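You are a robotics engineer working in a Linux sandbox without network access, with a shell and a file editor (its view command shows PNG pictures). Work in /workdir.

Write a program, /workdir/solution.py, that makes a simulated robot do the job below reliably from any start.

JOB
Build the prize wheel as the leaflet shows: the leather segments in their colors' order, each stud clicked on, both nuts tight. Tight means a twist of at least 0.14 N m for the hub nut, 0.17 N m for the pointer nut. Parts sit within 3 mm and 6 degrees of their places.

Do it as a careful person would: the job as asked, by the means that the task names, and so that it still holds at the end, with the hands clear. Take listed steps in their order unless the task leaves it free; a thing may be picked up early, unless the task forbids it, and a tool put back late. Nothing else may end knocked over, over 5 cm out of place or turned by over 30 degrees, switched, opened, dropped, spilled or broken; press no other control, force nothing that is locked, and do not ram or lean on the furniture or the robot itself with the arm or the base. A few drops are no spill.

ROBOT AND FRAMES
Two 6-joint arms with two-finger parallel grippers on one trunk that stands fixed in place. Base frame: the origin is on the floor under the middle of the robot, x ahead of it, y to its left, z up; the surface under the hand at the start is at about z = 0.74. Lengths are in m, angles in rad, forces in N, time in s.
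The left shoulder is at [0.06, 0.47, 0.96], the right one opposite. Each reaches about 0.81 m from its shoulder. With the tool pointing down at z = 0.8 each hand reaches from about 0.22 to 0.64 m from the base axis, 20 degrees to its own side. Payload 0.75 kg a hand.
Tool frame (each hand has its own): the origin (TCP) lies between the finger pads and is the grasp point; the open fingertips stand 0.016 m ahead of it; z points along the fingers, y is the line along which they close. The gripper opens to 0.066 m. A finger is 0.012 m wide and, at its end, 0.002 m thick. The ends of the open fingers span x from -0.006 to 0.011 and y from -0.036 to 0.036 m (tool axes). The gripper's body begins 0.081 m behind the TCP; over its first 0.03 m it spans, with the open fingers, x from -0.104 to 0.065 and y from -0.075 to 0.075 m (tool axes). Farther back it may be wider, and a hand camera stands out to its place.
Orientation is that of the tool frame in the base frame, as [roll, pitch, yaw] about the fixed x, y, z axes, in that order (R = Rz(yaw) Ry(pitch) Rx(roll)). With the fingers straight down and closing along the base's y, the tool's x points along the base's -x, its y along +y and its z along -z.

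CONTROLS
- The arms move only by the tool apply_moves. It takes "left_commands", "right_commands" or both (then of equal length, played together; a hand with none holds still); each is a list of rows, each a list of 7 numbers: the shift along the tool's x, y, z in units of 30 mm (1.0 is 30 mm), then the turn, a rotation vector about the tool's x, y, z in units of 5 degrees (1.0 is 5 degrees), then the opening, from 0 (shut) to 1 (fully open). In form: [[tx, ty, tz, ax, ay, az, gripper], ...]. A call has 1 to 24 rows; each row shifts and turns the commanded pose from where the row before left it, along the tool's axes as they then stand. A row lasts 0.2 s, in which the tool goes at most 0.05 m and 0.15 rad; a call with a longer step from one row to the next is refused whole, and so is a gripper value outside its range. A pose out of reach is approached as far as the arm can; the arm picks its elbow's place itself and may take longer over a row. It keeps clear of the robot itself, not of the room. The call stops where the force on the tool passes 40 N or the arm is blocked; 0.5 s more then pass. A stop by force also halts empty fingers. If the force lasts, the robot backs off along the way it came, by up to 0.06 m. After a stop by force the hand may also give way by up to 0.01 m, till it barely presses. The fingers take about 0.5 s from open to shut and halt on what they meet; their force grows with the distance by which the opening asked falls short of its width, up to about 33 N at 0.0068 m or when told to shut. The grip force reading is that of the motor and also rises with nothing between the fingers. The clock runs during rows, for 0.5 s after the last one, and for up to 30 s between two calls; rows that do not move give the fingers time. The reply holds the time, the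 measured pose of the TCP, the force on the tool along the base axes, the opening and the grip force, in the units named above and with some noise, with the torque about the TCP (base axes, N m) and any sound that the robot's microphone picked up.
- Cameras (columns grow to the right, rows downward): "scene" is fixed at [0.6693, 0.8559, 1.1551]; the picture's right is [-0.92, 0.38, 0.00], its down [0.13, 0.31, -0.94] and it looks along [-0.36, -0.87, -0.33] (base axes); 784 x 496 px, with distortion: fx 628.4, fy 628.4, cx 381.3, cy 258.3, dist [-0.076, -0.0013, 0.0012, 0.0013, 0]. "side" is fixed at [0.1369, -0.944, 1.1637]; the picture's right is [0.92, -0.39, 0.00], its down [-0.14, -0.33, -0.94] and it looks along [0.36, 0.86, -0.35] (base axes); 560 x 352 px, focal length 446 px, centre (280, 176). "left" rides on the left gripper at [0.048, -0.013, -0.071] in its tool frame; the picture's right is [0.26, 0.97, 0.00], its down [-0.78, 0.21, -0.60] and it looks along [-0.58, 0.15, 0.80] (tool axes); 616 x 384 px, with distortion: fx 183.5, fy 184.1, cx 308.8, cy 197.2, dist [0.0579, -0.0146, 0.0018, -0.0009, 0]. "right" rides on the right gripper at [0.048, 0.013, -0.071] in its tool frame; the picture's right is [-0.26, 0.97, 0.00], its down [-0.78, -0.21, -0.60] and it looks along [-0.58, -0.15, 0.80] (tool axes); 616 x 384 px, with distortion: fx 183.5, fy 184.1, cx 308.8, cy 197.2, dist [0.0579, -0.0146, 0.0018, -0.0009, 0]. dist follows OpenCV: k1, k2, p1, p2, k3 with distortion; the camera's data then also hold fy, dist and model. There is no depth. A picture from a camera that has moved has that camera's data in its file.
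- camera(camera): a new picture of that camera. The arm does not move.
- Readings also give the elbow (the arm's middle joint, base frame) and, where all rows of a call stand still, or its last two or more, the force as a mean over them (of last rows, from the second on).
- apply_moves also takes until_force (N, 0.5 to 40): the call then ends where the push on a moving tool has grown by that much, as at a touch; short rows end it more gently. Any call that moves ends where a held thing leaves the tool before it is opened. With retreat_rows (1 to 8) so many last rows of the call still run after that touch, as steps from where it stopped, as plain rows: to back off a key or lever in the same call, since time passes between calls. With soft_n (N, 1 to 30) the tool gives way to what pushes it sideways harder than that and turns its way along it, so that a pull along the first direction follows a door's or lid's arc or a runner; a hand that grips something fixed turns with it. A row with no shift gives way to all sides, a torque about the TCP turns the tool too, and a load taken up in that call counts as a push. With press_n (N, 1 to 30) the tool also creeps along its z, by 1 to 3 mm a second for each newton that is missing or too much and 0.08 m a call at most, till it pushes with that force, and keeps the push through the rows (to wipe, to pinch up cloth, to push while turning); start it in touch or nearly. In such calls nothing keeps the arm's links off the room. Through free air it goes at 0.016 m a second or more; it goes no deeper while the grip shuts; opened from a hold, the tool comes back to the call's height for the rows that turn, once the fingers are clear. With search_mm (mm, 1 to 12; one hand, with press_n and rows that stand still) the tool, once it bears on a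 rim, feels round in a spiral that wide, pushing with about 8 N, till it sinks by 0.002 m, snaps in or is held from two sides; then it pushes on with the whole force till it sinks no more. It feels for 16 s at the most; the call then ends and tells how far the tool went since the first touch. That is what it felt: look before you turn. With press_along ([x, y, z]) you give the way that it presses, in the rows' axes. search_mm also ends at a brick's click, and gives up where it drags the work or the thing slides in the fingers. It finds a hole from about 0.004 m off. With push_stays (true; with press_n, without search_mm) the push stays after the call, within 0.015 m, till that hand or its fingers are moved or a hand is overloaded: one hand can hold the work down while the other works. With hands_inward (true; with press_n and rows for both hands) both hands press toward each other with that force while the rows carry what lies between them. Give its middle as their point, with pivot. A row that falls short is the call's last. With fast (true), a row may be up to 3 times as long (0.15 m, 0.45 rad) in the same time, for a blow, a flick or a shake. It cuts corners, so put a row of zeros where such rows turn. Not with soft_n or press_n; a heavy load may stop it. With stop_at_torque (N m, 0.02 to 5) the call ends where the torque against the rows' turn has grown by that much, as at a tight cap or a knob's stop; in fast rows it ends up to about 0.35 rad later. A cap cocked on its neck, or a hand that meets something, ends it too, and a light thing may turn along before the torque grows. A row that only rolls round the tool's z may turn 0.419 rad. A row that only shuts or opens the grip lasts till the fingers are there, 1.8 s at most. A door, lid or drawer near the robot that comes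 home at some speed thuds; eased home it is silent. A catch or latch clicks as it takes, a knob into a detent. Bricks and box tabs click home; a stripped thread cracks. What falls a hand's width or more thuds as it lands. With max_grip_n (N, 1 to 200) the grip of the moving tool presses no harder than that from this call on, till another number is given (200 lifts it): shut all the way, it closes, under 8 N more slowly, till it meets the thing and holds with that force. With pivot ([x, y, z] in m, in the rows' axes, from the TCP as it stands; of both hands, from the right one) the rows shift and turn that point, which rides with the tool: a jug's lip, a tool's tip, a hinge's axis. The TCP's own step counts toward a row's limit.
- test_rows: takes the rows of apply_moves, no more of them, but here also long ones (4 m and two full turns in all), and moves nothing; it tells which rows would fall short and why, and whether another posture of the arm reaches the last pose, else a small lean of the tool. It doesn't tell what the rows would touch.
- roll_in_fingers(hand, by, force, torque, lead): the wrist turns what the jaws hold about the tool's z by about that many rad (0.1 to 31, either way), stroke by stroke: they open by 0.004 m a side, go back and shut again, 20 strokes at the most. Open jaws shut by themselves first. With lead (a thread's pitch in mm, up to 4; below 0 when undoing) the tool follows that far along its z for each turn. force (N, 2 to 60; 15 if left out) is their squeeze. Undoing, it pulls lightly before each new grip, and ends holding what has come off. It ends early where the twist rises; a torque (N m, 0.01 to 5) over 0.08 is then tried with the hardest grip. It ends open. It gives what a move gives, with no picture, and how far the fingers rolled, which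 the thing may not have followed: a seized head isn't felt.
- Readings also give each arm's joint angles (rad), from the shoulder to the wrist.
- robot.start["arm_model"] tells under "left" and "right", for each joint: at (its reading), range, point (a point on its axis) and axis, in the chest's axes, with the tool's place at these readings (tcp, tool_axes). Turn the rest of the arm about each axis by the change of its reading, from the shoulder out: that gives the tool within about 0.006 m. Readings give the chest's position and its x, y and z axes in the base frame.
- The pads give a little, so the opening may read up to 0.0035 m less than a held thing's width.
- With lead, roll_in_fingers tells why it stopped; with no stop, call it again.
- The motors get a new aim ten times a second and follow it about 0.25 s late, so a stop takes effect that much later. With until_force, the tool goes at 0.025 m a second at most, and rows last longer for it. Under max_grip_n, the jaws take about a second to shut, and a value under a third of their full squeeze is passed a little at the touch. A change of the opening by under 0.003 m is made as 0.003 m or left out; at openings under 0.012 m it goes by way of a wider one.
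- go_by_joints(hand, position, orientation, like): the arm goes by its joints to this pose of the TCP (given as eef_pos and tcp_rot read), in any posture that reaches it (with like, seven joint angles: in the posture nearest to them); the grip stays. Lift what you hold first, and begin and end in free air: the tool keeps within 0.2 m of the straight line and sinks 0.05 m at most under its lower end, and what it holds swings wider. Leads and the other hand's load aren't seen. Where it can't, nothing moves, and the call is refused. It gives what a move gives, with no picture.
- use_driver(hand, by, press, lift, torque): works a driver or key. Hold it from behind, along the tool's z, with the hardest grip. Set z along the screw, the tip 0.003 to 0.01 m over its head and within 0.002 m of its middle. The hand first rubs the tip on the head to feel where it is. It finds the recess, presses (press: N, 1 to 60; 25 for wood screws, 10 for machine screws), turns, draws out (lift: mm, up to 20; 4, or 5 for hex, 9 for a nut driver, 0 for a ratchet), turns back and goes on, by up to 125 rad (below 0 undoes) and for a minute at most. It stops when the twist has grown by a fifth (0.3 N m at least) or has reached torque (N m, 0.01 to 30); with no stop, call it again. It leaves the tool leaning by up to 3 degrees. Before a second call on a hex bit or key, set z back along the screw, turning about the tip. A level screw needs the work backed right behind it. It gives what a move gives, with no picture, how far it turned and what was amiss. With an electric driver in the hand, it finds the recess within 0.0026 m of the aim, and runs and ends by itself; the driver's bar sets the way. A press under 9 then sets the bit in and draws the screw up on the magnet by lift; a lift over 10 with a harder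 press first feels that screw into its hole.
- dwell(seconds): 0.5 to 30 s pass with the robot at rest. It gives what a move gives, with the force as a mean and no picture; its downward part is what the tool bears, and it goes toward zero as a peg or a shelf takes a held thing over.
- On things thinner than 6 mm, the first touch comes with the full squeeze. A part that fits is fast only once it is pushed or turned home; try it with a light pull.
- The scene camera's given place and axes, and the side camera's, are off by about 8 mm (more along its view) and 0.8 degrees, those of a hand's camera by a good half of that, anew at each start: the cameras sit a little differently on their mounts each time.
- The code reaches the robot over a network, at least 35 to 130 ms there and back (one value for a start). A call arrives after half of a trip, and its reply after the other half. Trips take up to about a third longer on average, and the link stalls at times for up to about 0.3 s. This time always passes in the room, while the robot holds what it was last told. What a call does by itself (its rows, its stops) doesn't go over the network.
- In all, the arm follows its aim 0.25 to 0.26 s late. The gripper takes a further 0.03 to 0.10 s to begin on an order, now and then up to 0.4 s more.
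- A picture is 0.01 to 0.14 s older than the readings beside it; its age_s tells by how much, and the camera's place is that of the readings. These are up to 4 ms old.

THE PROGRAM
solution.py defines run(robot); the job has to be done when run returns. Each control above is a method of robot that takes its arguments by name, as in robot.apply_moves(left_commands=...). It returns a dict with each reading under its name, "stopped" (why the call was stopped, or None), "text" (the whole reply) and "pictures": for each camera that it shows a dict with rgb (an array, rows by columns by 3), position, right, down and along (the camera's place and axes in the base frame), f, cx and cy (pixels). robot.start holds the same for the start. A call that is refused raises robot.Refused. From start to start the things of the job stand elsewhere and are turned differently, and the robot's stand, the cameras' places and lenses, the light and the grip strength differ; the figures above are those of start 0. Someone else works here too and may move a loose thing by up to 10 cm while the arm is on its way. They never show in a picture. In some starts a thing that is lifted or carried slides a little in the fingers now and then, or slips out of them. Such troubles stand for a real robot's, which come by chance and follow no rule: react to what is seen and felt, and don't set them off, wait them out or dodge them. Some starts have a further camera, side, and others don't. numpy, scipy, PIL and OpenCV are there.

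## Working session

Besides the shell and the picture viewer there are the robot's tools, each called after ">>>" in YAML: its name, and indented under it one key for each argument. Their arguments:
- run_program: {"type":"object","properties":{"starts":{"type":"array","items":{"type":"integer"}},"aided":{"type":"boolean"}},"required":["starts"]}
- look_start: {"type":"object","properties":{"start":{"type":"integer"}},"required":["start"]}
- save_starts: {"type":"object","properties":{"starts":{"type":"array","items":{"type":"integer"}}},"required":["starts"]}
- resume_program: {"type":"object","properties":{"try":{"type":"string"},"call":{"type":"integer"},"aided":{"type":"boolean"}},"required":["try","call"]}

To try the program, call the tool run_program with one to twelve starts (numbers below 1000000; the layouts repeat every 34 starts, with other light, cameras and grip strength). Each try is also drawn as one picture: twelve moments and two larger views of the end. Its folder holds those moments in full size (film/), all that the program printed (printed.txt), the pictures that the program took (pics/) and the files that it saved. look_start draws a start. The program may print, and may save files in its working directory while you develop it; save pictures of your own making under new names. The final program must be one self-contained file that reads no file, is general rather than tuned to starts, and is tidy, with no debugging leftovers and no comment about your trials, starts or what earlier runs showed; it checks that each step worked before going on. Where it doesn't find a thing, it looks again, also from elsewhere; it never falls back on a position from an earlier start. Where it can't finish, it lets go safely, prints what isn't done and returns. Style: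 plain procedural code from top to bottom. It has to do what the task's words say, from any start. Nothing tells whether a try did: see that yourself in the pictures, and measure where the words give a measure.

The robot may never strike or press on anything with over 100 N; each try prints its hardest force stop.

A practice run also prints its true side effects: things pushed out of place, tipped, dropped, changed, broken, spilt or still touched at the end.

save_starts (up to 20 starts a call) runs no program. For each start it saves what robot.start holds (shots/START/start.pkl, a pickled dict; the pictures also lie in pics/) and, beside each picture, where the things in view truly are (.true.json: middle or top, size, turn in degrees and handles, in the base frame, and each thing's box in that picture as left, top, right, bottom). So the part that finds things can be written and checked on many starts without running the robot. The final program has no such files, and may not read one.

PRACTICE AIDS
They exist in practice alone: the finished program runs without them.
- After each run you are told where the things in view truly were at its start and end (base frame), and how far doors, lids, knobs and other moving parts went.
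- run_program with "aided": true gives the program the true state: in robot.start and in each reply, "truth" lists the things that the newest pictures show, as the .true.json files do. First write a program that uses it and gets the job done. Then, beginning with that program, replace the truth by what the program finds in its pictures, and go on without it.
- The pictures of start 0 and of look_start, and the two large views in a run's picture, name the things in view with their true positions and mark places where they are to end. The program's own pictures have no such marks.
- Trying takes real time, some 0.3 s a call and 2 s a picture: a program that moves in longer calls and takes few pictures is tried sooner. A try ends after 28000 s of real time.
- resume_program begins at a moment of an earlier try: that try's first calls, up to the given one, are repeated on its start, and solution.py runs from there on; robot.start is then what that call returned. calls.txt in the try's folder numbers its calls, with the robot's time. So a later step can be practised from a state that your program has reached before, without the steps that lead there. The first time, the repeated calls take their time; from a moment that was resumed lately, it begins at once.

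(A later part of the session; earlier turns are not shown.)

>>> run_program:
  starts: [228,229,230,231,232,233,234,235,236,237,224,225]
  aided: true

```text
start 228: the program ran to its end; ended at 1318 s after 738 calls; force stops 0; side effects: none; picture: runs/035_start228/film.png
truly, at the start (base frame, m): wheel plinth middle [0.528, -0.11, 0.8], turned -90.0 degrees; nylon bush middle [0.452, 0.115, 0.76], turned -90.0 degrees; wheel disc middle [0.59, 0.2, 0.769], turned -90.0 degrees; red leather segment middle [0.624, -0.295, 0.759], turned 0.0 degrees; cream leather segment middle [0.379, -0.434, 0.759], turned -173.0 degrees; blue leather segment middle [0.533, -0.273, 0.759], turned 141.0 degrees; yellow leather segment middle [0.72, -0.404, 0.754], turned -104.0 degrees; black leather segment middle [0.477, -0.456, 0.759], turned 172.0 degrees; green leather segment middle [0.405, -0.311, 0.759], turned 91.0 degrees; hub cover middle [0.53, 0.048, 0.761], turned -90.0 degrees; pointer post middle [0.458, 0.048, 0.782], turned -90.0 degrees; pointer arrow middle [0.594, 0.035, 0.757], turned -13.0 degrees; dome stud middle [0.368, 0.091, 0.759], turned 170.0 degrees; dome stud middle [0.384, 0.137, 0.759], turned 171.0 degrees; dome stud middle [0.397, 0.209, 0.759], turned 164.0 degrees; dome stud middle [0.327, 0.203, 0.747], turned -90.0 degrees
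truly, at the end (base frame, m): wheel plinth middle [0.479, -0.091, 0.8], turned -90.0 degrees; nylon bush middle [0.451, -0.091, 0.78], turned -25.0 degrees; wheel disc middle [0.451, -0.092, 0.805], turned -149.0 degrees; red leather segment middle [0.513, -0.091, 0.803], turned 1.0 degrees; cream leather segment middle [0.481, -0.037, 0.803], turned 61.0 degrees; blue leather segment middle [0.419, -0.038, 0.803], turned 121.0 degrees; yellow leather segment middle [0.389, -0.093, 0.803], turned -179.0 degrees; black leather segment middle [0.422, -0.147, 0.803], turned -119.0 degrees; green leather segment middle [0.483, -0.145, 0.803], turned -58.0 degrees; hub cover middle [0.53, 0.048, 0.761], turned -90.0 degrees; pointer post middle [0.457, 0.048, 0.782], turned -93.0 degrees; pointer arrow middle [0.594, 0.035, 0.757], turned -13.0 degrees; dome stud middle [0.485, -0.148, 0.819], turned 150.0 degrees; dome stud middle [0.417, -0.035, 0.819], turned 165.0 degrees; dome stud middle [0.385, -0.093, 0.819], turned -80.0 degrees; dome stud middle [0.483, -0.034, 0.819], turned -77.0 degrees
Stopped: the stud 6 is out of reach. Not done: cover not mounted, arrow not mounted, post not mounted, hub nut not mounted, pointer nut not mounted, stud 1 not fast, stud 2 not fast, stud 3 not fast, stud 4 not fast, stud 5 not fast, stud 6 not mounted, red turned to the pointer.
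calls 738 pics 178 real 2331

start 229: the program ran to its end; ended at 2659 s after 1617 calls; force stops 0; side effects: none; picture: runs/035_start229/film.png
truly, at the start (base frame, m): wheel plinth middle [0.478, 0.04, 0.8], turned -90.0 degrees; nylon bush middle [0.401, 0.245, 0.76], turned 50.0 degrees; wheel disc middle [0.548, 0.454, 0.769], turned 0.0 degrees; red leather segment middle [0.562, -0.169, 0.759], turned 20.0 degrees; cream leather segment middle [0.356, -0.26, 0.759], turned -48.0 degrees; blue leather segment middle [0.481, -0.145, 0.759], turned 0.0 degrees; yellow leather segment middle [0.675, -0.229, 0.747], turned 62.0 degrees; black leather segment middle [0.515, -0.325, 0.759], turned 58.0 degrees; green leather segment middle [0.362, -0.166, 0.759], turned -94.0 degrees; hub cover middle [0.48, 0.198, 0.761], turned -90.0 degrees; pointer post middle [0.39, -0.083, 0.782], turned -72.0 degrees; pointer arrow middle [0.577, 0.198, 0.757], turned -90.0 degrees; dome stud middle [0.347, 0.28, 0.759], turned -143.0 degrees; dome stud middle [0.317, 0.32, 0.759], turned -95.0 degrees; dome stud middle [0.389, 0.438, 0.759], turned 59.0 degrees; dome stud middle [0.325, 0.455, 0.759], turned 136.0 degrees
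truly, at the end (base frame, m): wheel plinth middle [0.428, -0.224, 0.8], turned -74.0 degrees; nylon bush middle [0.402, -0.232, 0.78], turned 139.0 degrees; wheel disc middle [0.402, -0.232, 0.805], turned -134.0 degrees; red leather segment middle [0.461, -0.215, 0.803], turned 16.0 degrees; cream leather segment middle [0.416, -0.173, 0.803], turned 77.0 degrees; blue leather segment middle [0.357, -0.19, 0.803], turned 136.0 degrees; yellow leather segment middle [0.341, -0.25, 0.803], turned -163.0 degrees; black leather segment middle [0.387, -0.292, 0.803], turned -103.0 degrees; green leather segment middle [0.446, -0.275, 0.803], turned -44.0 degrees; hub cover middle [0.401, -0.232, 0.821], turned 121.0 degrees; pointer post middle [0.522, -0.197, 0.802], turned -73.0 degrees; pointer arrow middle [0.5, -0.203, 0.837], turned -74.0 degrees; dome stud middle [0.465, -0.214, 0.818], turned 164.0 degrees; dome stud middle [0.449, -0.278, 0.818], turned 165.0 degrees; dome stud middle [0.354, -0.187, 0.818], turned 34.0 degrees; dome stud middle [0.386, -0.297, 0.818], turned 105.0 degrees
The wheel is built.
calls 1617 pics 290 real 5019

start 230: the program ran to its end; ended at 3058 s after 1698 calls; force stops 0; side effects: none; picture: runs/035_start230/film.png
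truly, at the start (base frame, m): wheel plinth middle [0.478, -0.16, 0.8], turned -90.0 degrees; nylon bush middle [0.402, 0.065, 0.76], turned -90.0 degrees; wheel disc middle [0.562, 0.2, 0.769], turned -97.0 degrees; red leather segment middle [0.554, -0.327, 0.759], turned 179.0 degrees; cream leather segment middle [0.36, -0.472, 0.759], turned -122.0 degrees; blue leather segment middle [0.481, -0.345, 0.759], turned 0.0 degrees; yellow leather segment middle [0.651, -0.481, 0.758], turned 41.0 degrees; black leather segment middle [0.481, -0.47, 0.759], turned 0.0 degrees; green leather segment middle [0.373, -0.348, 0.759], turned 117.0 degrees; hub cover middle [0.48, -0.002, 0.761], turned -90.0 degrees; pointer post middle [0.397, -0.022, 0.782], turned 78.0 degrees; pointer arrow middle [0.565, -0.018, 0.757], turned -113.0 degrees; dome stud middle [0.395, 0.302, 0.747], turned -3.0 degrees; dome stud middle [0.305, 0.13, 0.747], turned 90.0 degrees; dome stud middle [0.328, 0.255, 0.759], turned 119.0 degrees; dome stud middle [0.356, 0.195, 0.759], turned 167.0 degrees
truly, at the end (base frame, m): wheel plinth middle [0.427, -0.243, 0.8], turned -85.0 degrees; nylon bush middle [0.399, -0.246, 0.78], turned 29.0 degrees; wheel disc middle [0.4, -0.246, 0.805], turned -26.0 degrees; red leather segment middle [0.461, -0.241, 0.803], turned 4.0 degrees; cream leather segment middle [0.427, -0.19, 0.803], turned 64.0 degrees; blue leather segment middle [0.365, -0.195, 0.803], turned 124.0 degrees; yellow leather segment middle [0.337, -0.251, 0.803], turned -175.0 degrees; black leather segment middle [0.373, -0.302, 0.803], turned -116.0 degrees; green leather segment middle [0.435, -0.297, 0.803], turned -55.0 degrees; hub cover middle [0.4, -0.246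, 0.821], turned -159.0 degrees; pointer post middle [0.524, -0.236, 0.802], turned -85.0 degrees; pointer arrow middle [0.501, -0.237, 0.837], turned -86.0 degrees; dome stud middle [0.363, -0.191, 0.818], turned -38.0 degrees; dome stud middle [0.429, -0.186, 0.818], turned 127.0 degrees; dome stud middle [0.437, -0.3, 0.818], turned -134.0 degrees; dome stud middle [0.334, -0.25, 0.818], turned -82.0 degrees
The wheel is built.
calls 1698 pics 313 real 5352

start 231: the program ran to its end; ended at 2440 s after 1320 calls; force stops 0; side effects: none; picture: runs/035_start231/film.png
truly, at the start (base frame, m): wheel plinth middle [0.478, -0.06, 0.8], turned -90.0 degrees; nylon bush middle [0.402, 0.165, 0.76], turned -90.0 degrees; wheel disc middle [0.54, 0.25, 0.769], turned -90.0 degrees; red leather segment middle [0.574, -0.245, 0.759], turned 0.0 degrees; cream leather segment middle [0.344, -0.442, 0.759], turned -52.0 degrees; blue leather segment middle [0.483, -0.27, 0.759], turned 77.0 degrees; yellow leather segment middle [0.619, -0.365, 0.759], turned -62.0 degrees; black leather segment middle [0.456, -0.392, 0.759], turned -103.0 degrees; green leather segment middle [0.388, -0.245, 0.759], turned 0.0 degrees; hub cover middle [0.48, 0.098, 0.761], turned -90.0 degrees; pointer post middle [0.408, 0.098, 0.782], turned -90.0 degrees; pointer arrow middle [0.577, 0.098, 0.757], turned -90.0 degrees; dome stud middle [0.344, 0.209, 0.759], turned -73.0 degrees; dome stud middle [0.32, 0.254, 0.759], turned 101.0 degrees; dome stud middle [0.361, 0.382, 0.747], turned 9.0 degrees; dome stud middle [0.316, 0.01, 0.759], turned 17.0 degrees
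truly, at the end (base frame, m): wheel plinth middle [0.432, -0.207, 0.8], turned -87.0 degrees; nylon bush middle [0.405, -0.208, 0.78], turned -63.0 degrees; wheel disc middle [0.404, -0.208, 0.805], turned 153.0 degrees; red leather segment middle [0.466, -0.204, 0.803], turned 3.0 degrees; cream leather segment middle [0.432, -0.153, 0.803], turned 64.0 degrees; blue leather segment middle [0.37, -0.156, 0.803], turned 124.0 degrees; yellow leather segment middle [0.342, -0.212, 0.803], turned -176.0 degrees; black leather segment middle [0.377, -0.264, 0.803], turned -116.0 degrees; green leather segment middle [0.439, -0.26, 0.803], turned -57.0 degrees; hub cover middle [0.404, -0.208, 0.821], turned 6.0 degrees; pointer post middle [0.53, -0.202, 0.802], turned -87.0 degrees; pointer arrow middle [0.507, -0.203, 0.837], turned -88.0 degrees; dome stud middle [0.441, -0.263, 0.818], turned 157.0 degrees; dome stud middle [0.338, -0.212, 0.818], turned 86.0 degrees; dome stud middle [0.375, -0.267, 0.818], turned 95.0 degrees; dome stud middle [0.368, -0.153, 0.818], turned -128.0 degrees
The wheel is built.
calls 1320 pics 277 real 4727

start 232: the program ran to its end; ended at 2921 s after 1657 calls; force stops 0; side effects: none; picture: runs/035_start232/film.png
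truly, at the start (base frame, m): wheel plinth middle [0.428, -0.01, 0.8], turned -90.0 degrees; nylon bush middle [0.369, 0.218, 0.76], turned -6.0 degrees; wheel disc middle [0.52, 0.335, 0.769], turned 102.0 degrees; red leather segment middle [0.518, -0.169, 0.759], turned -2.0 degrees; cream leather segment middle [0.306, -0.376, 0.759], turned 123.0 degrees; blue leather segment middle [0.413, -0.195, 0.759], turned 8.0 degrees; yellow leather segment middle [0.496, -0.314, 0.759], turned -146.0 degrees; black leather segment middle [0.629, -0.297, 0.747], turned -27.0 degrees; green leather segment middle [0.338, -0.195, 0.759], turned 0.0 degrees; hub cover middle [0.43, 0.148, 0.761], turned -90.0 degrees; pointer post middle [0.351, 0.172, 0.782], turned -5.0 degrees; pointer arrow middle [0.547, 0.152, 0.757], turned -48.0 degrees; dome stud middle [0.284, 0.319, 0.759], turned -26.0 degrees; dome stud middle [0.269, 0.248, 0.759], turned 150.0 degrees; dome stud middle [0.3, 0.283, 0.759], turned -90.0 degrees; dome stud middle [0.274, -0.021, 0.759], turned 155.0 degrees
truly, at the end (base frame, m): wheel plinth middle [0.392, -0.144, 0.8], turned -86.0 degrees; nylon bush middle [0.365, -0.146, 0.78], turned -150.0 degrees; wheel disc middle [0.365, -0.147, 0.805], turned -86.0 degrees; red leather segment middle [0.428, -0.143, 0.803], turned 4.0 degrees; cream leather segment middle [0.392, -0.091, 0.803], turned 63.0 degrees; blue leather segment middle [0.33, -0.095, 0.803], turned 124.0 degrees; yellow leather segment middle [0.304, -0.151, 0.803], turned -177.0 degrees; black leather segment middle [0.338, -0.203, 0.803], turned -117.0 degrees; green leather segment middle [0.4, -0.199, 0.803], turned -56.0 degrees; hub cover middle [0.365, -0.147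, 0.821], turned -168.0 degrees; pointer post middle [0.49, -0.137, 0.802], turned -85.0 degrees; pointer arrow middle [0.467, -0.139, 0.837], turned -86.0 degrees; dome stud middle [0.402, -0.201, 0.818], turned -155.0 degrees; dome stud middle [0.329, -0.092, 0.818], turned 164.0 degrees; dome stud middle [0.336, -0.206, 0.818], turned 66.0 degrees; dome stud middle [0.3, -0.151, 0.818], turned 64.0 degrees
The wheel is built.
calls 1657 pics 275 real 5296

start 233: the program ran to its end; ended at 2472 s after 1413 calls; force stops 0; side effects: none; picture: runs/035_start233/film.png
truly, at the start (base frame, m): wheel plinth middle [0.525, -0.171, 0.8], turned -90.0 degrees; nylon bush middle [0.451, 0.054, 0.76], turned -90.0 degrees; wheel disc middle [0.589, 0.138, 0.769], turned -90.0 degrees; red leather segment middle [0.628, -0.365, 0.759], turned -79.0 degrees; cream leather segment middle [0.438, -0.581, 0.759], turned 74.0 degrees; blue leather segment middle [0.527, -0.356, 0.759], turned 0.0 degrees; yellow leather segment middle [0.596, -0.512, 0.759], turned -100.0 degrees; black leather segment middle [0.381, -0.442, 0.759], turned -66.0 degrees; green leather segment middle [0.44, -0.333, 0.759], turned 0.0 degrees; hub cover middle [0.528, -0.013, 0.761], turned -90.0 degrees; pointer post middle [0.457, -0.048, 0.782], turned -152.0 degrees; pointer arrow middle [0.607, -0.026, 0.757], turned -106.0 degrees; dome stud middle [0.376, 0.249, 0.759], turned -169.0 degrees; dome stud middle [0.366, 0.112, 0.759], turned 8.0 degrees; dome stud middle [0.484, 0.258, 0.747], turned 78.0 degrees; dome stud middle [0.383, 0.075, 0.759], turned -35.0 degrees
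truly, at the end (base frame, m): wheel plinth middle [0.469, -0.266, 0.8], turned -87.0 degrees; nylon bush middle [0.442, -0.268, 0.78], turned 95.0 degrees; wheel disc middle [0.441, -0.268, 0.805], turned 94.0 degrees; red leather segment middle [0.503, -0.264, 0.803], turned 5.0 degrees; cream leather segment middle [0.468, -0.212, 0.803], turned 64.0 degrees; blue leather segment middle [0.406, -0.217, 0.803], turned 124.0 degrees; yellow leather segment middle [0.379, -0.273, 0.803], turned -176.0 degrees; black leather segment middle [0.414, -0.325, 0.803], turned -118.0 degrees; green leather segment middle [0.476, -0.32, 0.803], turned -56.0 degrees; hub cover middle [0.441, -0.268, 0.821], turned 110.0 degrees; pointer post middle [0.567, -0.261, 0.802], turned -177.0 degrees; pointer arrow middle [0.544, -0.263, 0.837], turned -87.0 degrees; dome stud middle [0.412, -0.327, 0.818], turned -54.0 degrees; dome stud middle [0.375, -0.273, 0.818], turned -149.0 degrees; dome stud middle [0.47, -0.209, 0.818], turned -10.0 degrees; dome stud middle [0.478, -0.323, 0.818], turned -147.0 degrees
The wheel is built.
calls 1413 pics 275 real 4686

start 234: the program ran to its end; ended at 1394 s after 861 calls; force stops 3, the hardest at 47 N; side effects: none; picture: runs/035_start234/film.png
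truly, at the start (base frame, m): wheel plinth middle [0.478, -0.06, 0.8], turned -90.0 degrees; nylon bush middle [0.405, 0.205, 0.76], turned -32.0 degrees; wheel disc middle [0.611, 0.271, 0.769], turned 79.0 degrees; red leather segment middle [0.574, -0.245, 0.759], turned 0.0 degrees; cream leather segment middle [0.399, -0.446, 0.759], turned -179.0 degrees; blue leather segment middle [0.481, -0.245, 0.759], turned 0.0 degrees; yellow leather segment middle [0.623, -0.448, 0.759], turned -96.0 degrees; black leather segment middle [0.481, -0.37, 0.759], turned 0.0 degrees; green leather segment middle [0.361, -0.229, 0.759], turned 138.0 degrees; hub cover middle [0.48, 0.098, 0.761], turned -90.0 degrees; pointer post middle [0.408, 0.098, 0.782], turned -90.0 degrees; pointer arrow middle [0.577, 0.098, 0.757], turned -90.0 degrees; dome stud middle [0.306, 0.317, 0.747], turned 36.0 degrees; dome stud middle [0.297, 0.398, 0.747], turned -158.0 degrees; dome stud middle [0.297, 0.135, 0.747], turned 97.0 degrees; dome stud middle [0.307, 0.27, 0.747], turned 90.0 degrees
truly, at the end (base frame, m): wheel plinth middle [0.478, -0.06, 0.8], turned -90.0 degrees; nylon bush middle [0.45, -0.06, 0.78], turned -150.0 degrees; wheel disc middle [0.45, -0.06, 0.805], turned -148.0 degrees; red leather segment middle [0.484, -0.113, 0.803], turned -57.0 degrees; cream leather segment middle [0.513, -0.057, 0.803], turned 4.0 degrees; blue leather segment middle [0.48, -0.005, 0.803], turned 63.0 degrees; yellow leather segment middle [0.417, -0.008, 0.803], turned 123.0 degrees; black leather segment middle [0.388, -0.063, 0.803], turned -178.0 degrees; green leather segment middle [0.422, -0.116, 0.803], turned -117.0 degrees; hub cover middle [0.48, 0.098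, 0.761], turned -90.0 degrees; pointer post middle [0.408, 0.098, 0.782], turned -90.0 degrees; pointer arrow middle [0.577, 0.098, 0.757], turned -90.0 degrees; dome stud middle [0.415, -0.004, 0.819], turned -21.0 degrees; dome stud middle [0.385, -0.063, 0.819], turned 155.0 degrees; dome stud middle [0.486, -0.115, 0.819], turned 41.0 degrees; dome stud middle [0.307, 0.266, 0.747], turned 92.0 degrees
Stopped: the left arm was stopped in row 5 (left hand): the force on the tool passed its limit at 43 N (the readings are from after the stop); the commanded pose is now the measured one. Not done: cover not mounted, arrow not mounted, post not mounted, hub nut not mounted, pointer nut not mounted, stud 1 not fast, stud 2 not fast, stud 3 not fast, stud 4 not fast, stud 5 not fast, stud 6 not mounted, red turned to the pointer.
calls 861 pics 194 real 2488

start 235: the program ran to its end; ended at 2304 s after 1257 calls; force stops 0; side effects: none; picture: runs/035_start235/film.png
truly, at the start (base frame, m): wheel plinth middle [0.497, -0.01, 0.8], turned -90.0 degrees; nylon bush middle [0.402, 0.215, 0.76], turned -90.0 degrees; wheel disc middle [0.595, 0.348, 0.769], turned 15.0 degrees; red leather segment middle [0.574, -0.195, 0.759], turned 0.0 degrees; cream leather segment middle [0.403, -0.418, 0.759], turned -7.0 degrees; blue leather segment middle [0.481, -0.195, 0.759], turned 0.0 degrees; yellow leather segment middle [0.594, -0.357, 0.759], turned -168.0 degrees; black leather segment middle [0.483, -0.377, 0.759], turned 179.0 degrees; green leather segment middle [0.388, -0.195, 0.759], turned 0.0 degrees; hub cover middle [0.513, 0.135, 0.761], turned 95.0 degrees; pointer post middle [0.408, 0.148, 0.782], turned -90.0 degrees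; pointer arrow middle [0.583, 0.158, 0.757], turned -168.0 degrees; dome stud middle [0.305, 0.357, 0.747], turned 104.0 degrees; dome stud middle [0.277, 0.022, 0.747], turned 93.0 degrees; dome stud middle [0.332, 0.305, 0.759], turned 73.0 degrees; dome stud middle [0.307, -0.093, 0.747], turned 18.0 degrees
truly, at the end (base frame, m): wheel plinth middle [0.426, -0.213, 0.8], turned -90.0 degrees; nylon bush middle [0.398, -0.213, 0.78], turned 63.0 degrees; wheel disc middle [0.398, -0.213, 0.805], turned -150.0 degrees; red leather segment middle [0.46, -0.214, 0.803], turned -1.0 degrees; cream leather segment middle [0.429, -0.16, 0.803], turned 59.0 degrees; blue leather segment middle [0.367, -0.158, 0.803], turned 121.0 degrees; yellow leather segment middle [0.336, -0.212, 0.803], turned 180.0 degrees; black leather segment middle [0.366, -0.266, 0.803], turned -120.0 degrees; green leather segment middle [0.428, -0.267, 0.803], turned -60.0 degrees; hub cover middle [0.398, -0.213, 0.821], turned -95.0 degrees; pointer post middle [0.523, -0.213, 0.802], turned -180.0 degrees; pointer arrow middle [0.5, -0.213, 0.837], turned -91.0 degrees; dome stud middle [0.464, -0.213, 0.818], turned -39.0 degrees; dome stud middle [0.431, -0.156, 0.818], turned -15.0 degrees; dome stud middle [0.364, -0.27, 0.818], turned 130.0 degrees; dome stud middle [0.332, -0.212, 0.818], turned -107.0 degrees
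The wheel is built.
calls 1257 pics 264 real 4467

start 236: the program ran to its end; ended at 2617 s after 1484 calls; force stops 1, the hardest at 40 N; side effects: none; picture: runs/035_start236/film.png
truly, at the start (base frame, m): wheel plinth middle [0.478, 0.04, 0.8], turned -90.0 degrees; nylon bush middle [0.402, 0.265, 0.76], turned -90.0 degrees; wheel disc middle [0.584, 0.409, 0.769], turned -138.0 degrees; red leather segment middle [0.574, -0.145, 0.759], turned 0.0 degrees; cream leather segment middle [0.36, -0.269, 0.759], turned 158.0 degrees; blue leather segment middle [0.481, -0.145, 0.759], turned 0.0 degrees; yellow leather segment middle [0.594, -0.367, 0.759], turned 30.0 degrees; black leather segment middle [0.445, -0.369, 0.759], turned 82.0 degrees; green leather segment middle [0.388, -0.145, 0.759], turned 0.0 degrees; hub cover middle [0.48, 0.198, 0.761], turned -90.0 degrees; pointer post middle [0.342, 0.166, 0.782], turned -93.0 degrees; pointer arrow middle [0.577, 0.198, 0.757], turned -90.0 degrees; dome stud middle [0.305, 0.438, 0.747], turned 107.0 degrees; dome stud middle [0.362, 0.286, 0.759], turned -9.0 degrees; dome stud middle [0.307, 0.221, 0.747], turned -90.0 degrees; dome stud middle [0.32, 0.315, 0.759], turned 150.0 degrees
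truly, at the end (base frame, m): wheel plinth middle [0.43, -0.199, 0.8], turned -80.0 degrees; nylon bush middle [0.402, -0.204, 0.78], turned 12.0 degrees; wheel disc middle [0.402, -0.204, 0.805], turned 40.0 degrees; red leather segment middle [0.464, -0.194, 0.803], turned 11.0 degrees; cream leather segment middle [0.423, -0.145, 0.803], turned 70.0 degrees; blue leather segment middle [0.362, -0.156, 0.803], turned 130.0 degrees; yellow leather segment middle [0.34, -0.214, 0.803], turned -171.0 degrees; black leather segment middle [0.38, -0.262, 0.803], turned -111.0 degrees; green leather segment middle [0.442, -0.251, 0.803], turned -52.0 degrees; hub cover middle [0.402, -0.204, 0.821], turned 144.0 degrees; pointer post middle [0.525, -0.181, 0.802], turned -80.0 degrees; pointer arrow middle [0.503, -0.185, 0.837], turned -80.0 degrees; dome stud middle [0.337, -0.215, 0.818], turned 97.0 degrees; dome stud middle [0.425, -0.142, 0.818], turned 26.0 degrees; dome stud middle [0.444, -0.254, 0.818], turned -81.0 degrees; dome stud middle [0.467, -0.193, 0.818], turned 127.0 degrees
The wheel is built.
calls 1484 pics 279 real 4910

start 237: the program ran to its end; ended at 2806 s after 1934 calls; force stops 1, the hardest at 48 N; side effects: none; picture: runs/035_start237/film.png
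truly, at the start (base frame, m): wheel plinth middle [0.478, -0.06, 0.8], turned -90.0 degrees; nylon bush middle [0.402, 0.165, 0.76], turned -90.0 degrees; wheel disc middle [0.54, 0.25, 0.769], turned -90.0 degrees; red leather segment middle [0.6, -0.217, 0.759], turned -176.0 degrees; cream leather segment middle [0.375, -0.402, 0.759], turned 19.0 degrees; blue leather segment middle [0.481, -0.245, 0.759], turned 0.0 degrees; yellow leather segment middle [0.606, -0.334, 0.759], turned -75.0 degrees; black leather segment middle [0.472, -0.365, 0.759], turned -12.0 degrees; green leather segment middle [0.373, -0.247, 0.759], turned -165.0 degrees; hub cover middle [0.48, 0.098, 0.761], turned -90.0 degrees; pointer post middle [0.408, 0.098, 0.782], turned -90.0 degrees; pointer arrow middle [0.555, 0.097, 0.757], turned -34.0 degrees; dome stud middle [0.322, 0.368, 0.747], turned -180.0 degrees; dome stud middle [0.307, 0.241, 0.747], turned -90.0 degrees; dome stud middle [0.278, 0.188, 0.747], turned -93.0 degrees; dome stud middle [0.321, 0.321, 0.759], turned 11.0 degrees
truly, at the end (base frame, m): wheel plinth middle [0.477, -0.06, 0.8], turned -90.0 degrees; nylon bush middle [0.45, -0.06, 0.78], turned -88.0 degrees; wheel disc middle [0.45, -0.06, 0.805], turned 99.0 degrees; red leather segment middle [0.512, -0.05, 0.803], turned 11.0 degrees; cream leather segment middle [0.472, -0.002, 0.803], turned 70.0 degrees; blue leather segment middle [0.411, -0.012, 0.803], turned 130.0 degrees; yellow leather segment middle [0.389, -0.07, 0.803], turned -170.0 degrees; black leather segment middle [0.429, -0.118, 0.803], turned -111.0 degrees; green leather segment middle [0.489, -0.107, 0.803], turned -51.0 degrees; hub cover middle [0.48, 0.098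, 0.761], turned -90.0 degrees; pointer post middle [0.408, 0.098, 0.782], turned -90.0 degrees; pointer arrow middle [0.556, 0.097, 0.757], turned -34.0 degrees; dome stud middle [0.354, 0.14, 0.76], turned -144.0 degrees; dome stud middle [0.427, -0.121, 0.819], turned 75.0 degrees; dome stud middle [0.492, -0.111, 0.819], turned 96.0 degrees; dome stud middle [0.385, -0.071, 0.819], turned -70.0 degrees
Stopped: the stud 6 does not find its pin. Not done: cover not mounted, arrow not mounted, post not mounted, hub nut not mounted, pointer nut not mounted, stud 1 not fast, stud 2 not fast, stud 3 not fast, stud 4 not fast, stud 5 not fast, stud 6 not mounted, red turned to the pointer.
calls 1934 pics 322 real 5103

start 224: the program ran to its end; ended at 2315 s after 1313 calls; force stops 0; side effects: none; picture: runs/035_start224/film.png
truly, at the start (base frame, m): wheel plinth middle [0.478, -0.21, 0.8], turned -90.0 degrees; nylon bush middle [0.402, 0.015, 0.76], turned -90.0 degrees; wheel disc middle [0.548, 0.17, 0.769], turned 92.0 degrees; red leather segment middle [0.574, -0.395, 0.759], turned 0.0 degrees; cream leather segment middle [0.345, -0.536, 0.759], turned -65.0 degrees; blue leather segment middle [0.5, -0.363, 0.759], turned 174.0 degrees; yellow leather segment middle [0.624, -0.599, 0.759], turned -56.0 degrees; black leather segment middle [0.495, -0.618, 0.759], turned -26.0 degrees; green leather segment middle [0.354, -0.38, 0.759], turned -100.0 degrees; hub cover middle [0.48, -0.052, 0.761], turned -90.0 degrees; pointer post middle [0.422, -0.034, 0.782], turned -117.0 degrees; pointer arrow middle [0.577, -0.052, 0.757], turned -90.0 degrees; dome stud middle [0.316, 0.194, 0.759], turned -179.0 degrees; dome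 stud middle [0.322, 0.159, 0.759], turned 180.0 degrees; dome stud middle [0.307, -0.042, 0.747], turned 90.0 degrees; dome stud middle [0.35, 0.037, 0.759], turned -90.0 degrees
truly, at the end (base frame, m): wheel plinth middle [0.437, -0.218, 0.8], turned -87.0 degrees; nylon bush middle [0.409, -0.22, 0.78], turned -88.0 degrees; wheel disc middle [0.409, -0.22, 0.805], turned 34.0 degrees; red leather segment middle [0.472, -0.217, 0.803], turned 4.0 degrees; cream leather segment middle [0.437, -0.165, 0.803], turned 63.0 degrees; blue leather segment middle [0.375, -0.168, 0.803], turned 123.0 degrees; yellow leather segment middle [0.347, -0.223, 0.803], turned -177.0 degrees; black leather segment middle [0.381, -0.275, 0.803], turned -117.0 degrees; green leather segment middle [0.443, -0.272, 0.803], turned -57.0 degrees; hub cover middle [0.409, -0.22, 0.821], turned -80.0 degrees; pointer post middle [0.534, -0.213, 0.802], turned -177.0 degrees; pointer arrow middle [0.511, -0.214, 0.837], turned -88.0 degrees; dome stud middle [0.343, -0.224, 0.818], turned -87.0 degrees; dome stud middle [0.38, -0.279, 0.818], turned -107.0 degrees; dome stud middle [0.446, -0.275, 0.818], turned -173.0 degrees; dome stud middle [0.439, -0.161, 0.818], turned -120.0 degrees
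The wheel is built.
calls 1313 pics 252 real 4354

start 225: the program ran to its end; ended at 3725 s after 2159 calls; force stops 0; side effects: none; picture: runs/035_start225/film.png
truly, at the start (base frame, m): wheel plinth middle [0.478, 0.04, 0.8], turned -90.0 degrees; nylon bush middle [0.402, 0.265, 0.76], turned -90.0 degrees; wheel disc middle [0.54, 0.35, 0.769], turned -90.0 degrees; red leather segment middle [0.58, -0.131, 0.759], turned 122.0 degrees; cream leather segment middle [0.528, -0.259, 0.759], turned -156.0 degrees; blue leather segment middle [0.481, -0.145, 0.759], turned 0.0 degrees; yellow leather segment middle [0.513, -0.369, 0.759], turned 110.0 degrees; black leather segment middle [0.64, -0.295, 0.759], turned 31.0 degrees; green leather segment middle [0.338, -0.155, 0.759], turned 22.0 degrees; hub cover middle [0.48, 0.198, 0.761], turned -90.0 degrees; pointer post middle [0.408, 0.198, 0.782], turned -90.0 degrees; pointer arrow middle [0.574, 0.199, 0.757], turned -46.0 degrees; dome stud middle [0.307, 0.257, 0.747], turned -90.0 degrees; dome stud middle [0.414, 0.468, 0.747], turned -25.0 degrees; dome stud middle [0.453, 0.487, 0.748], turned 82.0 degrees; dome stud middle [0.327, 0.311, 0.759], turned -128.0 degrees
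truly, at the end (base frame, m): wheel plinth middle [0.43, -0.199, 0.8], turned -80.0 degrees; nylon bush middle [0.403, -0.204, 0.78], turned -77.0 degrees; wheel disc middle [0.403, -0.204, 0.805], turned 100.0 degrees; red leather segment middle [0.464, -0.193, 0.803], turned 10.0 degrees; cream leather segment middle [0.424, -0.146, 0.803], turned 70.0 degrees; blue leather segment middle [0.363, -0.156, 0.803], turned 131.0 degrees; yellow leather segment middle [0.342, -0.215, 0.803], turned -170.0 degrees; black leather segment middle [0.382, -0.263, 0.803], turned -110.0 degrees; green leather segment middle [0.443, -0.251, 0.803], turned -50.0 degrees; hub cover middle [0.403, -0.204, 0.821], turned 105.0 degrees; pointer post middle [0.526, -0.181, 0.802], turned -171.0 degrees; pointer arrow middle [0.503, -0.186, 0.837], turned -79.0 degrees; dome stud middle [0.381, -0.266, 0.818], turned -66.0 degrees; dome stud middle [0.425, -0.142, 0.818], turned -161.0 degrees; dome stud middle [0.446, -0.254, 0.818], turned 178.0 degrees; dome stud middle [0.36, -0.154, 0.818], turned 151.0 degrees
The wheel is built.
calls 2159 pics 364 real 6408
```

```bash
cd /workdir; for s in 228 229 230 231 232 233 234 235 236 237 224 225; do echo "== $s"; grep -E "TROUBLE|SLID|REPLY|RIGHT|ASIDE|missing|located|wheel found" runs/035_start$s/log.txt | grep -v -E "heard: a snap|stop_at_torque|snap" | cut -c1-190 | head -40; done 2>&1 | cut -c1-190 | head -230
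```

```text
== 228
[34 57] missing [] [array([ 4.95 , -0.068, -0.083], dtype=float32), array([ 5.015, -0.036, -0.048], dtype=float32)]
[41 105] located stud 2 [0.453 0.007 0.759] lean 0 T:far
[41 105] ASIDE stud 2 left 2.1708969281933577 [0.41  0.05  0.752]
[344 558] SLID 0.5762564398221582 0.8960209298485834
[371 596] SLID 0.7199026228060275 0.8512350238296352
[433 699] located stud 1 [0.388 0.134 0.759] lean 0 T:[-4.  3. -0.] y171 t0 z[0.752, 0.767]
[518 841] located stud 3 [0.401 0.206 0.759] lean 0 T:[-4.  3. -0.] y164 t0 z[0.752, 0.767]
[551 906] located stud 4 [0.372 0.087 0.759] lean 1 T:[-4.  4. -0.] y170 t0 z[0.752, 0.767]
[591 995] located stud 5 [0.331 0.2   0.748] lean 90 T:[-4.  3. -1.] y-90 t90 z[0.739, 0.756]
[591 995] RIGHT stud 5 left 3.241607383131226 10.016520489513118
[621 1050] located stud 5 [0.402 0.224 0.76 ] lean 0 T:[-3.  3. -1.] y135 t0 z[0.752, 0.767]
[682 1156] located stud 6 [0.672 0.066 0.759] lean 0 T:far
[682 1156] TROUBLE the stud 6 is out of reach
[691 1182] located stud 6 [0.672 0.066 0.759] lean 0 T:far
[691 1182] TROUBLE the stud 6 is out of reach
[700 1208] located stud 6 [0.672 0.066 0.76 ] lean 0 T:far
[700 1208] TROUBLE the stud 6 is out of reach
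[709 1233] located stud 6 [0.672 0.066 0.759] lean 0 T:far
[709 1233] TROUBLE the stud 6 is out of reach
[718 1258] located stud 6 [0.672 0.067 0.759] lean 0 T:far
[718 1258] TROUBLE the stud 6 is out of reach
[727 1284] located stud 6 [0.672 0.066 0.76 ] lean 0 T:far
[727 1284] TROUBLE the stud 6 is out of reach
[736 1309] located stud 6 [0.672 0.066 0.76 ] lean 0 T:far
[736 1309] TROUBLE the stud 6 is out of reach
== 229
[34 58] missing [] [array([ 4.964, -0.023, -0.069], dtype=float32), array([ 4.88 , -0.029, -0.082], dtype=float32)]
[249 411] SLID 0.6481585957442406 0.8718266123919468
[576 859] located yellow [ 0.701 -0.251  0.747] lean 0 T:[-9. -4.  0.] y80 t0 z[0.74, 0.754]
[580 868] TROUBLE the yellow cannot be gripped as planned
[587 882] located yellow [ 0.701 -0.25   0.747] lean 0 T:[-9. -5.  0.] y80 t0 z[0.74, 0.754]
[663 998] located stud 1 [0.388 0.444 0.76 ] lean 0 T:[ 1. -6. -1.] y59 t0 z[0.752, 0.767]
[697 1056] located stud 2 [0.43  0.182 0.76 ] lean 0 T:far
[725 1104] located stud 3 [0.352 0.2   0.76 ] lean 0 T:far
[771 1181] located stud 4 [0.324 0.46  0.76 ] lean 2 T:[ 1. -5. -1.] y136 t0 z[0.752, 0.767]
[816 1264] located stud 5 [0.348 0.285 0.76 ] lean 0 T:[-1. -5. -1.] y-143 t0 z[0.752, 0.767]
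[913 1422] located stud 6 [0.318 0.325 0.759] lean 1 T:[-1. -5. -0.] y-95 t0 z[0.752, 0.767]
[952 1512] ASIDE post right 0.6146614841799973 [ 0.58  -0.3    0.752]
[1412 2288] located pointer nut [0.402 0.401 0.76 ] lean 0 T:far
== 230
[34 59] missing [] [array([ 5.061, -0.056, -0.075], dtype=float32), array([ 5.034, -0.052, -0.076], dtype=float32)]
[55 127] located stud 1 [ 0.344 -0.036  0.76 ] lean 0 T:far
[55 127] ASIDE stud 1 right 0.6457540968098794 [ 0.56  -0.24   0.752]
[176 313] SLID 0.6638915198057149 0.850917608409007
[486 744] SLID 0.6066180378246585 0.7406753696151293
[518 804] located stud 2 [0.36  0.021 0.76 ] lean 0 T:far
[571 905] located stud 3 [0.358 0.193 0.76 ] lean 0 T:[-2.  2. -1.] y167 t0 z[0.752, 0.767]
[668 1076] located stud 4 [0.398 0.3   0.748] lean 90 T:[-3.  2. -1.] y-3 t90 z[0.739, 0.756]
[668 1076] RIGHT stud 4 left 3.2010956175320455 10.0094877426438
[697 1126] located stud 4 [0.344 0.198 0.76 ] lean 0 T:[-1.  2. -1.] y-160 t0 z[0.752, 0.767]
[819 1344] located stud 5 [0.307 0.128 0.748] lean 89 T:[-2.  2. -1.] y90 t90 z[0.738, 0.757]
[819 1344] RIGHT stud 5 left 4.563169583788585 23.851652091436964
[851 1400] located stud 5 [0.345 0.174 0.76 ] lean 0 T:[-2.  3. -1.] y7 t0 z[0.752, 0.767]
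[939 1563] located stud 6 [0.33  0.253 0.76 ] lean 1 T:[-2.  2. -1.] y119 t0 z[0.752, 0.767]
[968 1647] TROUBLE the stud 6 cannot be gripped as planned
[994 1715] located stud 6 [0.409 0.008 0.76 ] lean 0 T:[-1.  2. -1.] y102 t0 z[0.752, 0.767]
[1367 2447] TROUBLE the post is not where it was
[1372 2458] located post [ 0.438 -0.034  0.763] lean 90 T:[-2.  3.  0.] y76 t90 z[0.752, 0.774]
[1372 2458] RIGHT post right 3.2245277031248154 15.003988589135735
[1401 2502] located post [ 0.396 -0.045  0.782] lean 0 T:[-1.  2.  0.] y-28 t180 z[0.752, 0.812]
[1454 2580] located arrow [ 0.507 -0.062  0.757] lean 0 T:[-1.  3.  0.] y-79 t0 z[0.752, 0.762]
[1502 2659] located pointer nut [0.411 0.221 0.76 ] lean 0 T:far
== 231
[34 60] missing [] [array([ 4.989, -0.029, -0.075], dtype=float32), array([ 5.031, -0.   , -0.064], dtype=float32)]
[411 673] located stud 1 [0.35  0.098 0.759] lean 0 T:far
[504 827] located stud 2 [0.35  0.145 0.76 ] lean 0 T:far
[542 897] located stud 3 [0.316 0.013 0.76 ] lean 1 T:[-0. -3. -1.] y17 t0 z[0.752, 0.767]
[580 973] located stud 4 [0.343 0.213 0.76 ] lean 0 T:[ 1. -4. -1.] y-73 t0 z[0.752, 0.767]
[621 1051] located stud 5 [0.359 0.387 0.748] lean 180 T:[ 2. -5. -1.] y9 t180 z[0.74, 0.755]
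[621 1051] RIGHT stud 5 left 14.073626393743679 89.95662299065476
[650 1126] located stud 5 [0.345 0.322 0.76 ] lean 90 T:[ 2. -4. -1.] y150 t90 z[0.749, 0.77]
[650 1126] RIGHT stud 5 left 3.2445461499811117 10.00704383410436
[681 1180] located stud 5 [0.34  0.335 0.76 ] lean 0 T:[ 2. -5. -1.] y-4 t0 z[0.752, 0.767]
[753 1301] located stud 6 [0.319 0.258 0.76 ] lean 0 T:[ 1. -4. -1.] y101 t0 z[0.752, 0.767]
[1189 2108] located pointer nut [0.4  0.3  0.76] lean 0 T:far
== 232
[34 61] missing [] [array([ 5.043, -0.009, -0.061], dtype=float32), array([ 4.939, -0.004, -0.052], dtype=float32)]
[503 806] SLID 0.6458712572362831 0.8283856409247242
[576 926] located stud 1 [0.302 0.144 0.76 ] lean 0 T:far
[612 994] located stud 2 [ 0.277 -0.022  0.76 ] lean 0 T:[-3.  1. -1.] y155 t0 z[0.752, 0.767]
[680 1115] located stud 3 [0.311 0.177 0.76 ] lean 0 T:far
[756 1235] located stud 4 [0.286 0.318 0.76 ] lean 0 T:[-2.  1. -1.] y-26 t0 z[0.752, 0.767]
[818 1339] located stud 5 [0.302 0.282 0.76 ] lean 0 T:[-2.  1. -1.] y-90 t0 z[0.752, 0.767]
[869 1434] SLID 0.5524427413002294 0.7794770332067881
[879 1455] located stud 6 [0.271 0.246 0.759] lean 1 T:[-2.  2. -0.] y150 t0 z[0.752, 0.767]
[1452 2514] located pointer nut [0.382 0.351 0.76 ] lean 0 T:far
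== 233
[34 59] missing [] [array([ 4.935,  0.055, -0.017], dtype=float32), array([ 5.005, -0.019, -0.047], dtype=float32)]
[34 59] ASIDE cover right 3.0838641395229747 [ 0.5   -0.47   0.752]
[38 97] TROUBLE the cover cannot be gripped as planned
[56 144] located cover [ 0.475 -0.004  0.761] lean 0 T:[ 3. 11.  0.] y-90 t0 z[0.752, 0.77]
[56 144] ASIDE cover right 2.56689737884514 [ 0.49  -0.47   0.752]
[80 178] ASIDE post right 1.808470366845317 [ 0.57  -0.45   0.752]
[104 221] located stud 2 [ 0.399 -0.06   0.76 ] lean 0 T:far
[104 221] ASIDE stud 2 right 1.0065707561675679 [ 0.58  -0.31   0.752]
[476 776] located stud 1 [0.38  0.065 0.76 ] lean 0 T:[ 3. 10. -1.] y-35 t0 z[0.752, 0.767]
[549 909] located stud 3 [0.395 0.02  0.76 ] lean 0 T:far
[617 1013] located stud 4 [0.482 0.249 0.748] lean 1 T:[ 2.  9. -1.] y78 t0 z[0.74, 0.755]
[767 1242] located stud 5 [0.363 0.102 0.76 ] lean 1 T:[ 3. 10. -1.] y8 t0 z[0.752, 0.767]
[829 1357] located stud 6 [0.373 0.24  0.76 ] lean 0 T:[ 3.  9. -1.] y-169 t0 z[0.752, 0.767]
[1194 2024] located arrow [ 0.543 -0.077  0.757] lean 0 T:[ 4. 11.  0.] y-85 t0 z[0.752, 0.762]
[1229 2085] located pointer nut [0.466 0.204 0.76 ] lean 0 T:far
== 234
[34 56] missing [] [array([ 5.154, -0.053, -0.072], dtype=float32), array([ 5.109, -0.066, -0.066], dtype=float32)]
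[469 694] located stud 1 [0.349 0.096 0.759] lean 0 T:far
[525 793] located stud 2 [0.536 0.064 0.759] lean 0 T:far
[571 874] located stud 3 [0.296 0.136 0.747] lean 90 T:[ 1. -1. -0.] y97 t90 z[0.739, 0.756]
[571 874] RIGHT stud 3 left 5.551752777395024 25.008613070374068
[599 920] located stud 3 [0.388 0.165 0.759] lean 0 T:[-0. -2. -0.] y-135 t0 z[0.752, 0.767]
[644 997] located stud 4 [0.296 0.4   0.747] lean 90 T:[ 1. -2. -0.] y-158 t89 z[0.738, 0.757]
[644 997] RIGHT stud 4 left 3.6250260355519694 14.985770289193026
[671 1045] located stud 4 [0.357 0.298 0.759] lean 0 T:[ 1. -2. -0.] y102 t0 z[0.752, 0.767]
[726 1152] located stud 5 [0.305 0.319 0.748] lean 1 T:[ 1. -2. -1.] y36 t0 z[0.74, 0.755]
[805 1285] located stud 6 [0.306 0.271 0.747] lean 89 T:[ 1. -1. -0.] y90 t89 z[0.737, 0.758]
[805 1285] RIGHT stud 6 left 5.779306458184958 23.973971246123273
[815 1304]    REPLY apply_moves {'max_grip_n': 200} ['stops so far: 1, the hardest at 43 N', 'stopped in row 1 (left hand): the force on the tool passed its limit at 43 N (the readings are f
[815 1304] TROUBLE the fingers missed the stud 6
[816 1305]    REPLY apply_moves {} ['stops so far: 1, the hardest at 43 N']
[817 1306]    REPLY apply_moves {'max_grip_n': 200} ['stops so far: 1, the hardest at 43 N']
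[818 1307]    REPLY apply_moves {} ['stops so far: 1, the hardest at 43 N']
[819 1308]    REPLY apply_moves {'max_grip_n': 200} ['stops so far: 1, the hardest at 43 N']
[820 1313]    REPLY apply_moves {} ['stops so far: 1, the hardest at 43 N']
[821 1316]    REPLY apply_moves {} ['stops so far: 1, the hardest at 43 N']
[823 1322]    REPLY apply_moves {} ['stops so far: 1, the hardest at 43 N']
[824 1322]    REPLY apply_moves {} ['stops so far: 1, the hardest at 43 N']
[826 1328]    REPLY apply_moves {} ['stops so far: 1, the hardest at 43 N']
[827 1329]    REPLY apply_moves {} ['stops so far: 1, the hardest at 43 N']
[828 1329] located stud 6 [0.306 0.268 0.748] lean 80 T:[ 1. -2. -1.] y92 t90 z[0.738, 0.757]
[828 1329] RIGHT stud 6 left 4.674293815594885 15.431498494992773
[829 1338]    REPLY apply_moves {} ['stops so far: 1, the hardest at 43 N']
[831 1340]    REPLY apply_moves {} ['stops so far: 1, the hardest at 43 N']
[832 1340] TROUBLE the stud 6 cannot be gripped as planned
[832 1340] RIGHT stud 6 left 4.740995146847425 15.819773175457602
[833 1346]    REPLY apply_moves {} ['stops so far: 1, the hardest at 43 N']
[835 1348]    REPLY apply_moves {} ['stops so far: 1, the hardest at 43 N']
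[836 1348] TROUBLE the stud 6 cannot be gripped as planned
[836 1348] RIGHT stud 6 left 4.784606789315384 16.15645008831195
[837 1353]    REPLY apply_moves {} ['stops so far: 1, the hardest at 43 N']
[839 1356]    REPLY apply_moves {} ['stops so far: 1, the hardest at 43 N']
[840 1356] TROUBLE the stud 6 cannot be gripped as planned
[840 1356] RIGHT stud 6 left 4.79760232357668 16.315854841592277
[841 1361]    REPLY apply_moves {} ['stops so far: 1, the hardest at 43 N']
[843 1363]    REPLY apply_moves {} ['stops so far: 1, the hardest at 43 N']
== 235
[34 58] missing [] [array([ 5.136, -0.038, -0.06 ], dtype=float32), array([ 5.049,  0.006, -0.061], dtype=float32)]
[318 511] located stud 1 [0.418 0.104 0.76 ] lean 0 T:far
[351 568] located stud 2 [0.369 0.15  0.76 ] lean 0 T:far
[392 641] located stud 3 [ 0.312 -0.094  0.748] lean 2 T:[-5.  1. -1.] y18 t0 z[0.74, 0.755]
[438 732] located stud 4 [0.337 0.305 0.76 ] lean 0 T:[-5.  0. -1.] y73 t0 z[0.752, 0.767]
[530 907] located stud 5 [0.281 0.021 0.748] lean 90 T:[-4.  1. -1.] y93 t90 z[0.739, 0.756]
[530 907] RIGHT stud 5 left 4.843157782894708 25.012651456526402
[557 965] located stud 5 [0.352 0.188 0.76 ] lean 0 T:[-5.  1. -1.] y17 t0 z[0.752, 0.767]
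[592 1030] SLID 0.4562765872546642 0.7192391309287619
[600 1039] SLID 0.5815529318880688 0.8520422242383997
[616 1066] located stud 6 [0.31  0.357 0.748] lean 1 T:[-5. -0. -1.] y104 t0 z[0.74, 0.755]
[1090 1920] located pointer nut [0.407 0.344 0.76 ] lean 0 T:far
== 236
[34 59] missing [] [array([ 5.064, -0.   , -0.029], dtype=float32), array([ 5.008, -0.045, -0.052], dtype=float32)]
[432 677] located stud 1 [0.575 0.153 0.759] lean 0 T:far
[491 776] located stud 2 [0.358 0.284 0.76 ] lean 0 T:[ 4.  2. -1.] y-9 t0 z[0.752, 0.767]
[543 873] located stud 3 [0.349 0.223 0.76 ] lean 0 T:far
[638 1025] located stud 4 [0.301 0.436 0.747] lean 5 T:[ 4.  2. -0.] y107 t0 z[0.74, 0.755]
[673 1092] located stud 5 [0.316 0.313 0.759] lean 1 T:[ 4.  2. -0.] y150 t0 z[0.752, 0.767]
[768 1259] located stud 6 [0.302 0.218 0.747] lean 90 T:[ 5.  3. -0.] y-90 t89 z[0.737, 0.758]
[768 1259] RIGHT stud 6 left 5.59027826125976 19.601743290586306
[781 1282]    REPLY apply_moves {'max_grip_n': 200} ['stops so far: 1, the hardest at 40 N', 'stopped in row 1 (left hand): the force on the tool passed its limit at 40 N (the readings are f
[781 1282] TROUBLE the fingers missed the stud 6
[782 1284]    REPLY apply_moves {} ['stops so far: 1, the hardest at 40 N']
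[783 1285]    REPLY apply_moves {'max_grip_n': 200} ['stops so far: 1, the hardest at 40 N']
[784 1290]    REPLY apply_moves {} ['stops so far: 1, the hardest at 40 N']
[785 1294]    REPLY apply_moves {} ['stops so far: 1, the hardest at 40 N']
[787 1299]    REPLY apply_moves {} ['stops so far: 1, the hardest at 40 N']
[789 1305]    REPLY apply_moves {} ['stops so far: 1, the hardest at 40 N']
[790 1305] located stud 6 [0.303 0.217 0.747] lean 80 T:[4. 3. 1.] y-90 t90 z[0.737, 0.758]
[790 1305] RIGHT stud 6 left 4.184601378909353 14.777240241654642
[791 1314]    REPLY apply_moves {} ['stops so far: 1, the hardest at 40 N']
[793 1317]    REPLY apply_moves {} ['stops so far: 1, the hardest at 40 N']
[795 1318]    REPLY apply_moves {} ['stops so far: 1, the hardest at 40 N']
[796 1320]    REPLY apply_moves {} ['stops so far: 1, the hardest at 40 N']
[797 1321]    REPLY apply_moves {} ['stops so far: 1, the hardest at 40 N']
[798 1322]    REPLY apply_moves {'max_grip_n': 200} ['stops so far: 1, the hardest at 40 N']
[799 1323]    REPLY apply_moves {} ['stops so far: 1, the hardest at 40 N']
[801 1329]    REPLY apply_moves {} ['stops so far: 1, the hardest at 40 N']
[803 1330]    REPLY apply_moves {} ['stops so far: 1, the hardest at 40 N']
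[804 1331]    REPLY apply_moves {} ['stops so far: 1, the hardest at 40 N']
[805 1331]    REPLY apply_moves {} ['stops so far: 1, the hardest at 40 N']
[806 1332]    REPLY apply_moves {'max_grip_n': 200} ['stops so far: 1, the hardest at 40 N']
[807 1334]    REPLY apply_moves {} ['stops so far: 1, the hardest at 40 N']
[809 1339]    REPLY apply_moves {} ['stops so far: 1, the hardest at 40 N']
[810 1343]    REPLY apply_moves {} ['stops so far: 1, the hardest at 40 N']
[812 1349]    REPLY apply_moves {} ['stops so far: 1, the hardest at 40 N']
[813 1350]    REPLY apply_moves {} ['stops so far: 1, the hardest at 40 N']
[815 1356]    REPLY apply_moves {} ['stops so far: 1, the hardest at 40 N']
[816 1356]    REPLY apply_moves {} ['stops so far: 1, the hardest at 40 N']
[817 1356] located stud 6 [0.346 0.226 0.76 ] lean 0 T:[ 4.  3. -1.] y-9 t0 z[0.752, 0.767]
[818 1392]    REPLY apply_moves {} ['stops so far: 1, the hardest at 40 N']
[820 1394]    REPLY apply_moves {} ['stops so far: 1, the hardest at 40 N']
== 237
[34 57] missing [] [array([ 4.971, -0.026, -0.097], dtype=float32), array([ 5.069, -0.042, -0.083], dtype=float32)]
[354 553] located stud 1 [0.349 0.062 0.76 ] lean 0 T:far
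[400 629] located stud 2 [0.346 0.139 0.76 ] lean 0 T:far
[476 752] located stud 3 [0.273 0.187 0.748] lean 90 T:[ 5.  1. -1.] y-93 t90 z[0.739, 0.756]
[476 752] RIGHT stud 3 left 4.0299435909441845 15.016059446862334
[501 799] located stud 3 [0.389 0.165 0.759] lean 0 T:[ 4.  1. -0.] y-138 t0 z[0.752, 0.767]
[548 876] located stud 4 [0.304 0.24  0.748] lean 91 T:[ 3.  1. -1.] y-90 t90 z[0.739, 0.756]
[548 876] RIGHT stud 4 left 5.817708669468208 25.68626911129938
[561 899]    REPLY apply_moves {'max_grip_n': 200} ['stops so far: 1, the hardest at 48 N', 'stopped in row 1 (left hand): the force on the tool passed its limit at 48 N (the readings are fr
[561 899] TROUBLE the fingers missed the stud 4
[562 900]    REPLY apply_moves {} ['stops so far: 1, the hardest at 48 N']
[563 901]    REPLY apply_moves {'max_grip_n': 200} ['stops so far: 1, the hardest at 48 N']
[564 907]    REPLY apply_moves {} ['stops so far: 1, the hardest at 48 N']
[565 910]    REPLY apply_moves {} ['stops so far: 1, the hardest at 48 N']
[567 915]    REPLY apply_moves {} ['stops so far: 1, the hardest at 48 N']
[568 916]    REPLY apply_moves {} ['stops so far: 1, the hardest at 48 N']
[570 922]    REPLY apply_moves {} ['stops so far: 1, the hardest at 48 N']
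[571 922]    REPLY apply_moves {} ['stops so far: 1, the hardest at 48 N']
[572 922] located stud 4 [0.304 0.239 0.747] lean 92 T:[ 3.  0. -0.] y-90 t90 z[0.739, 0.756]
[572 922] RIGHT stud 4 left 6.093535545527592 26.566676871732888
[573 931]    REPLY apply_moves {} ['stops so far: 1, the hardest at 48 N']
[575 933]    REPLY apply_moves {} ['stops so far: 1, the hardest at 48 N']
[576 935]    REPLY apply_moves {} ['stops so far: 1, the hardest at 48 N']
[578 936]    REPLY apply_moves {} ['stops so far: 1, the hardest at 48 N']
[579 938]    REPLY apply_moves {} ['stops so far: 1, the hardest at 48 N']
[580 939]    REPLY apply_moves {} ['stops so far: 1, the hardest at 48 N']
[581 941]    REPLY apply_moves {} ['stops so far: 1, the hardest at 48 N']
[582 943]    REPLY apply_moves {} ['stops so far: 1, the hardest at 48 N']
[583 944]    REPLY apply_moves {'max_grip_n': 200} ['stops so far: 1, the hardest at 48 N']
[584 945]    REPLY apply_moves {} ['stops so far: 1, the hardest at 48 N']
[586 950]    REPLY apply_moves {} ['stops so far: 1, the hardest at 48 N']
```

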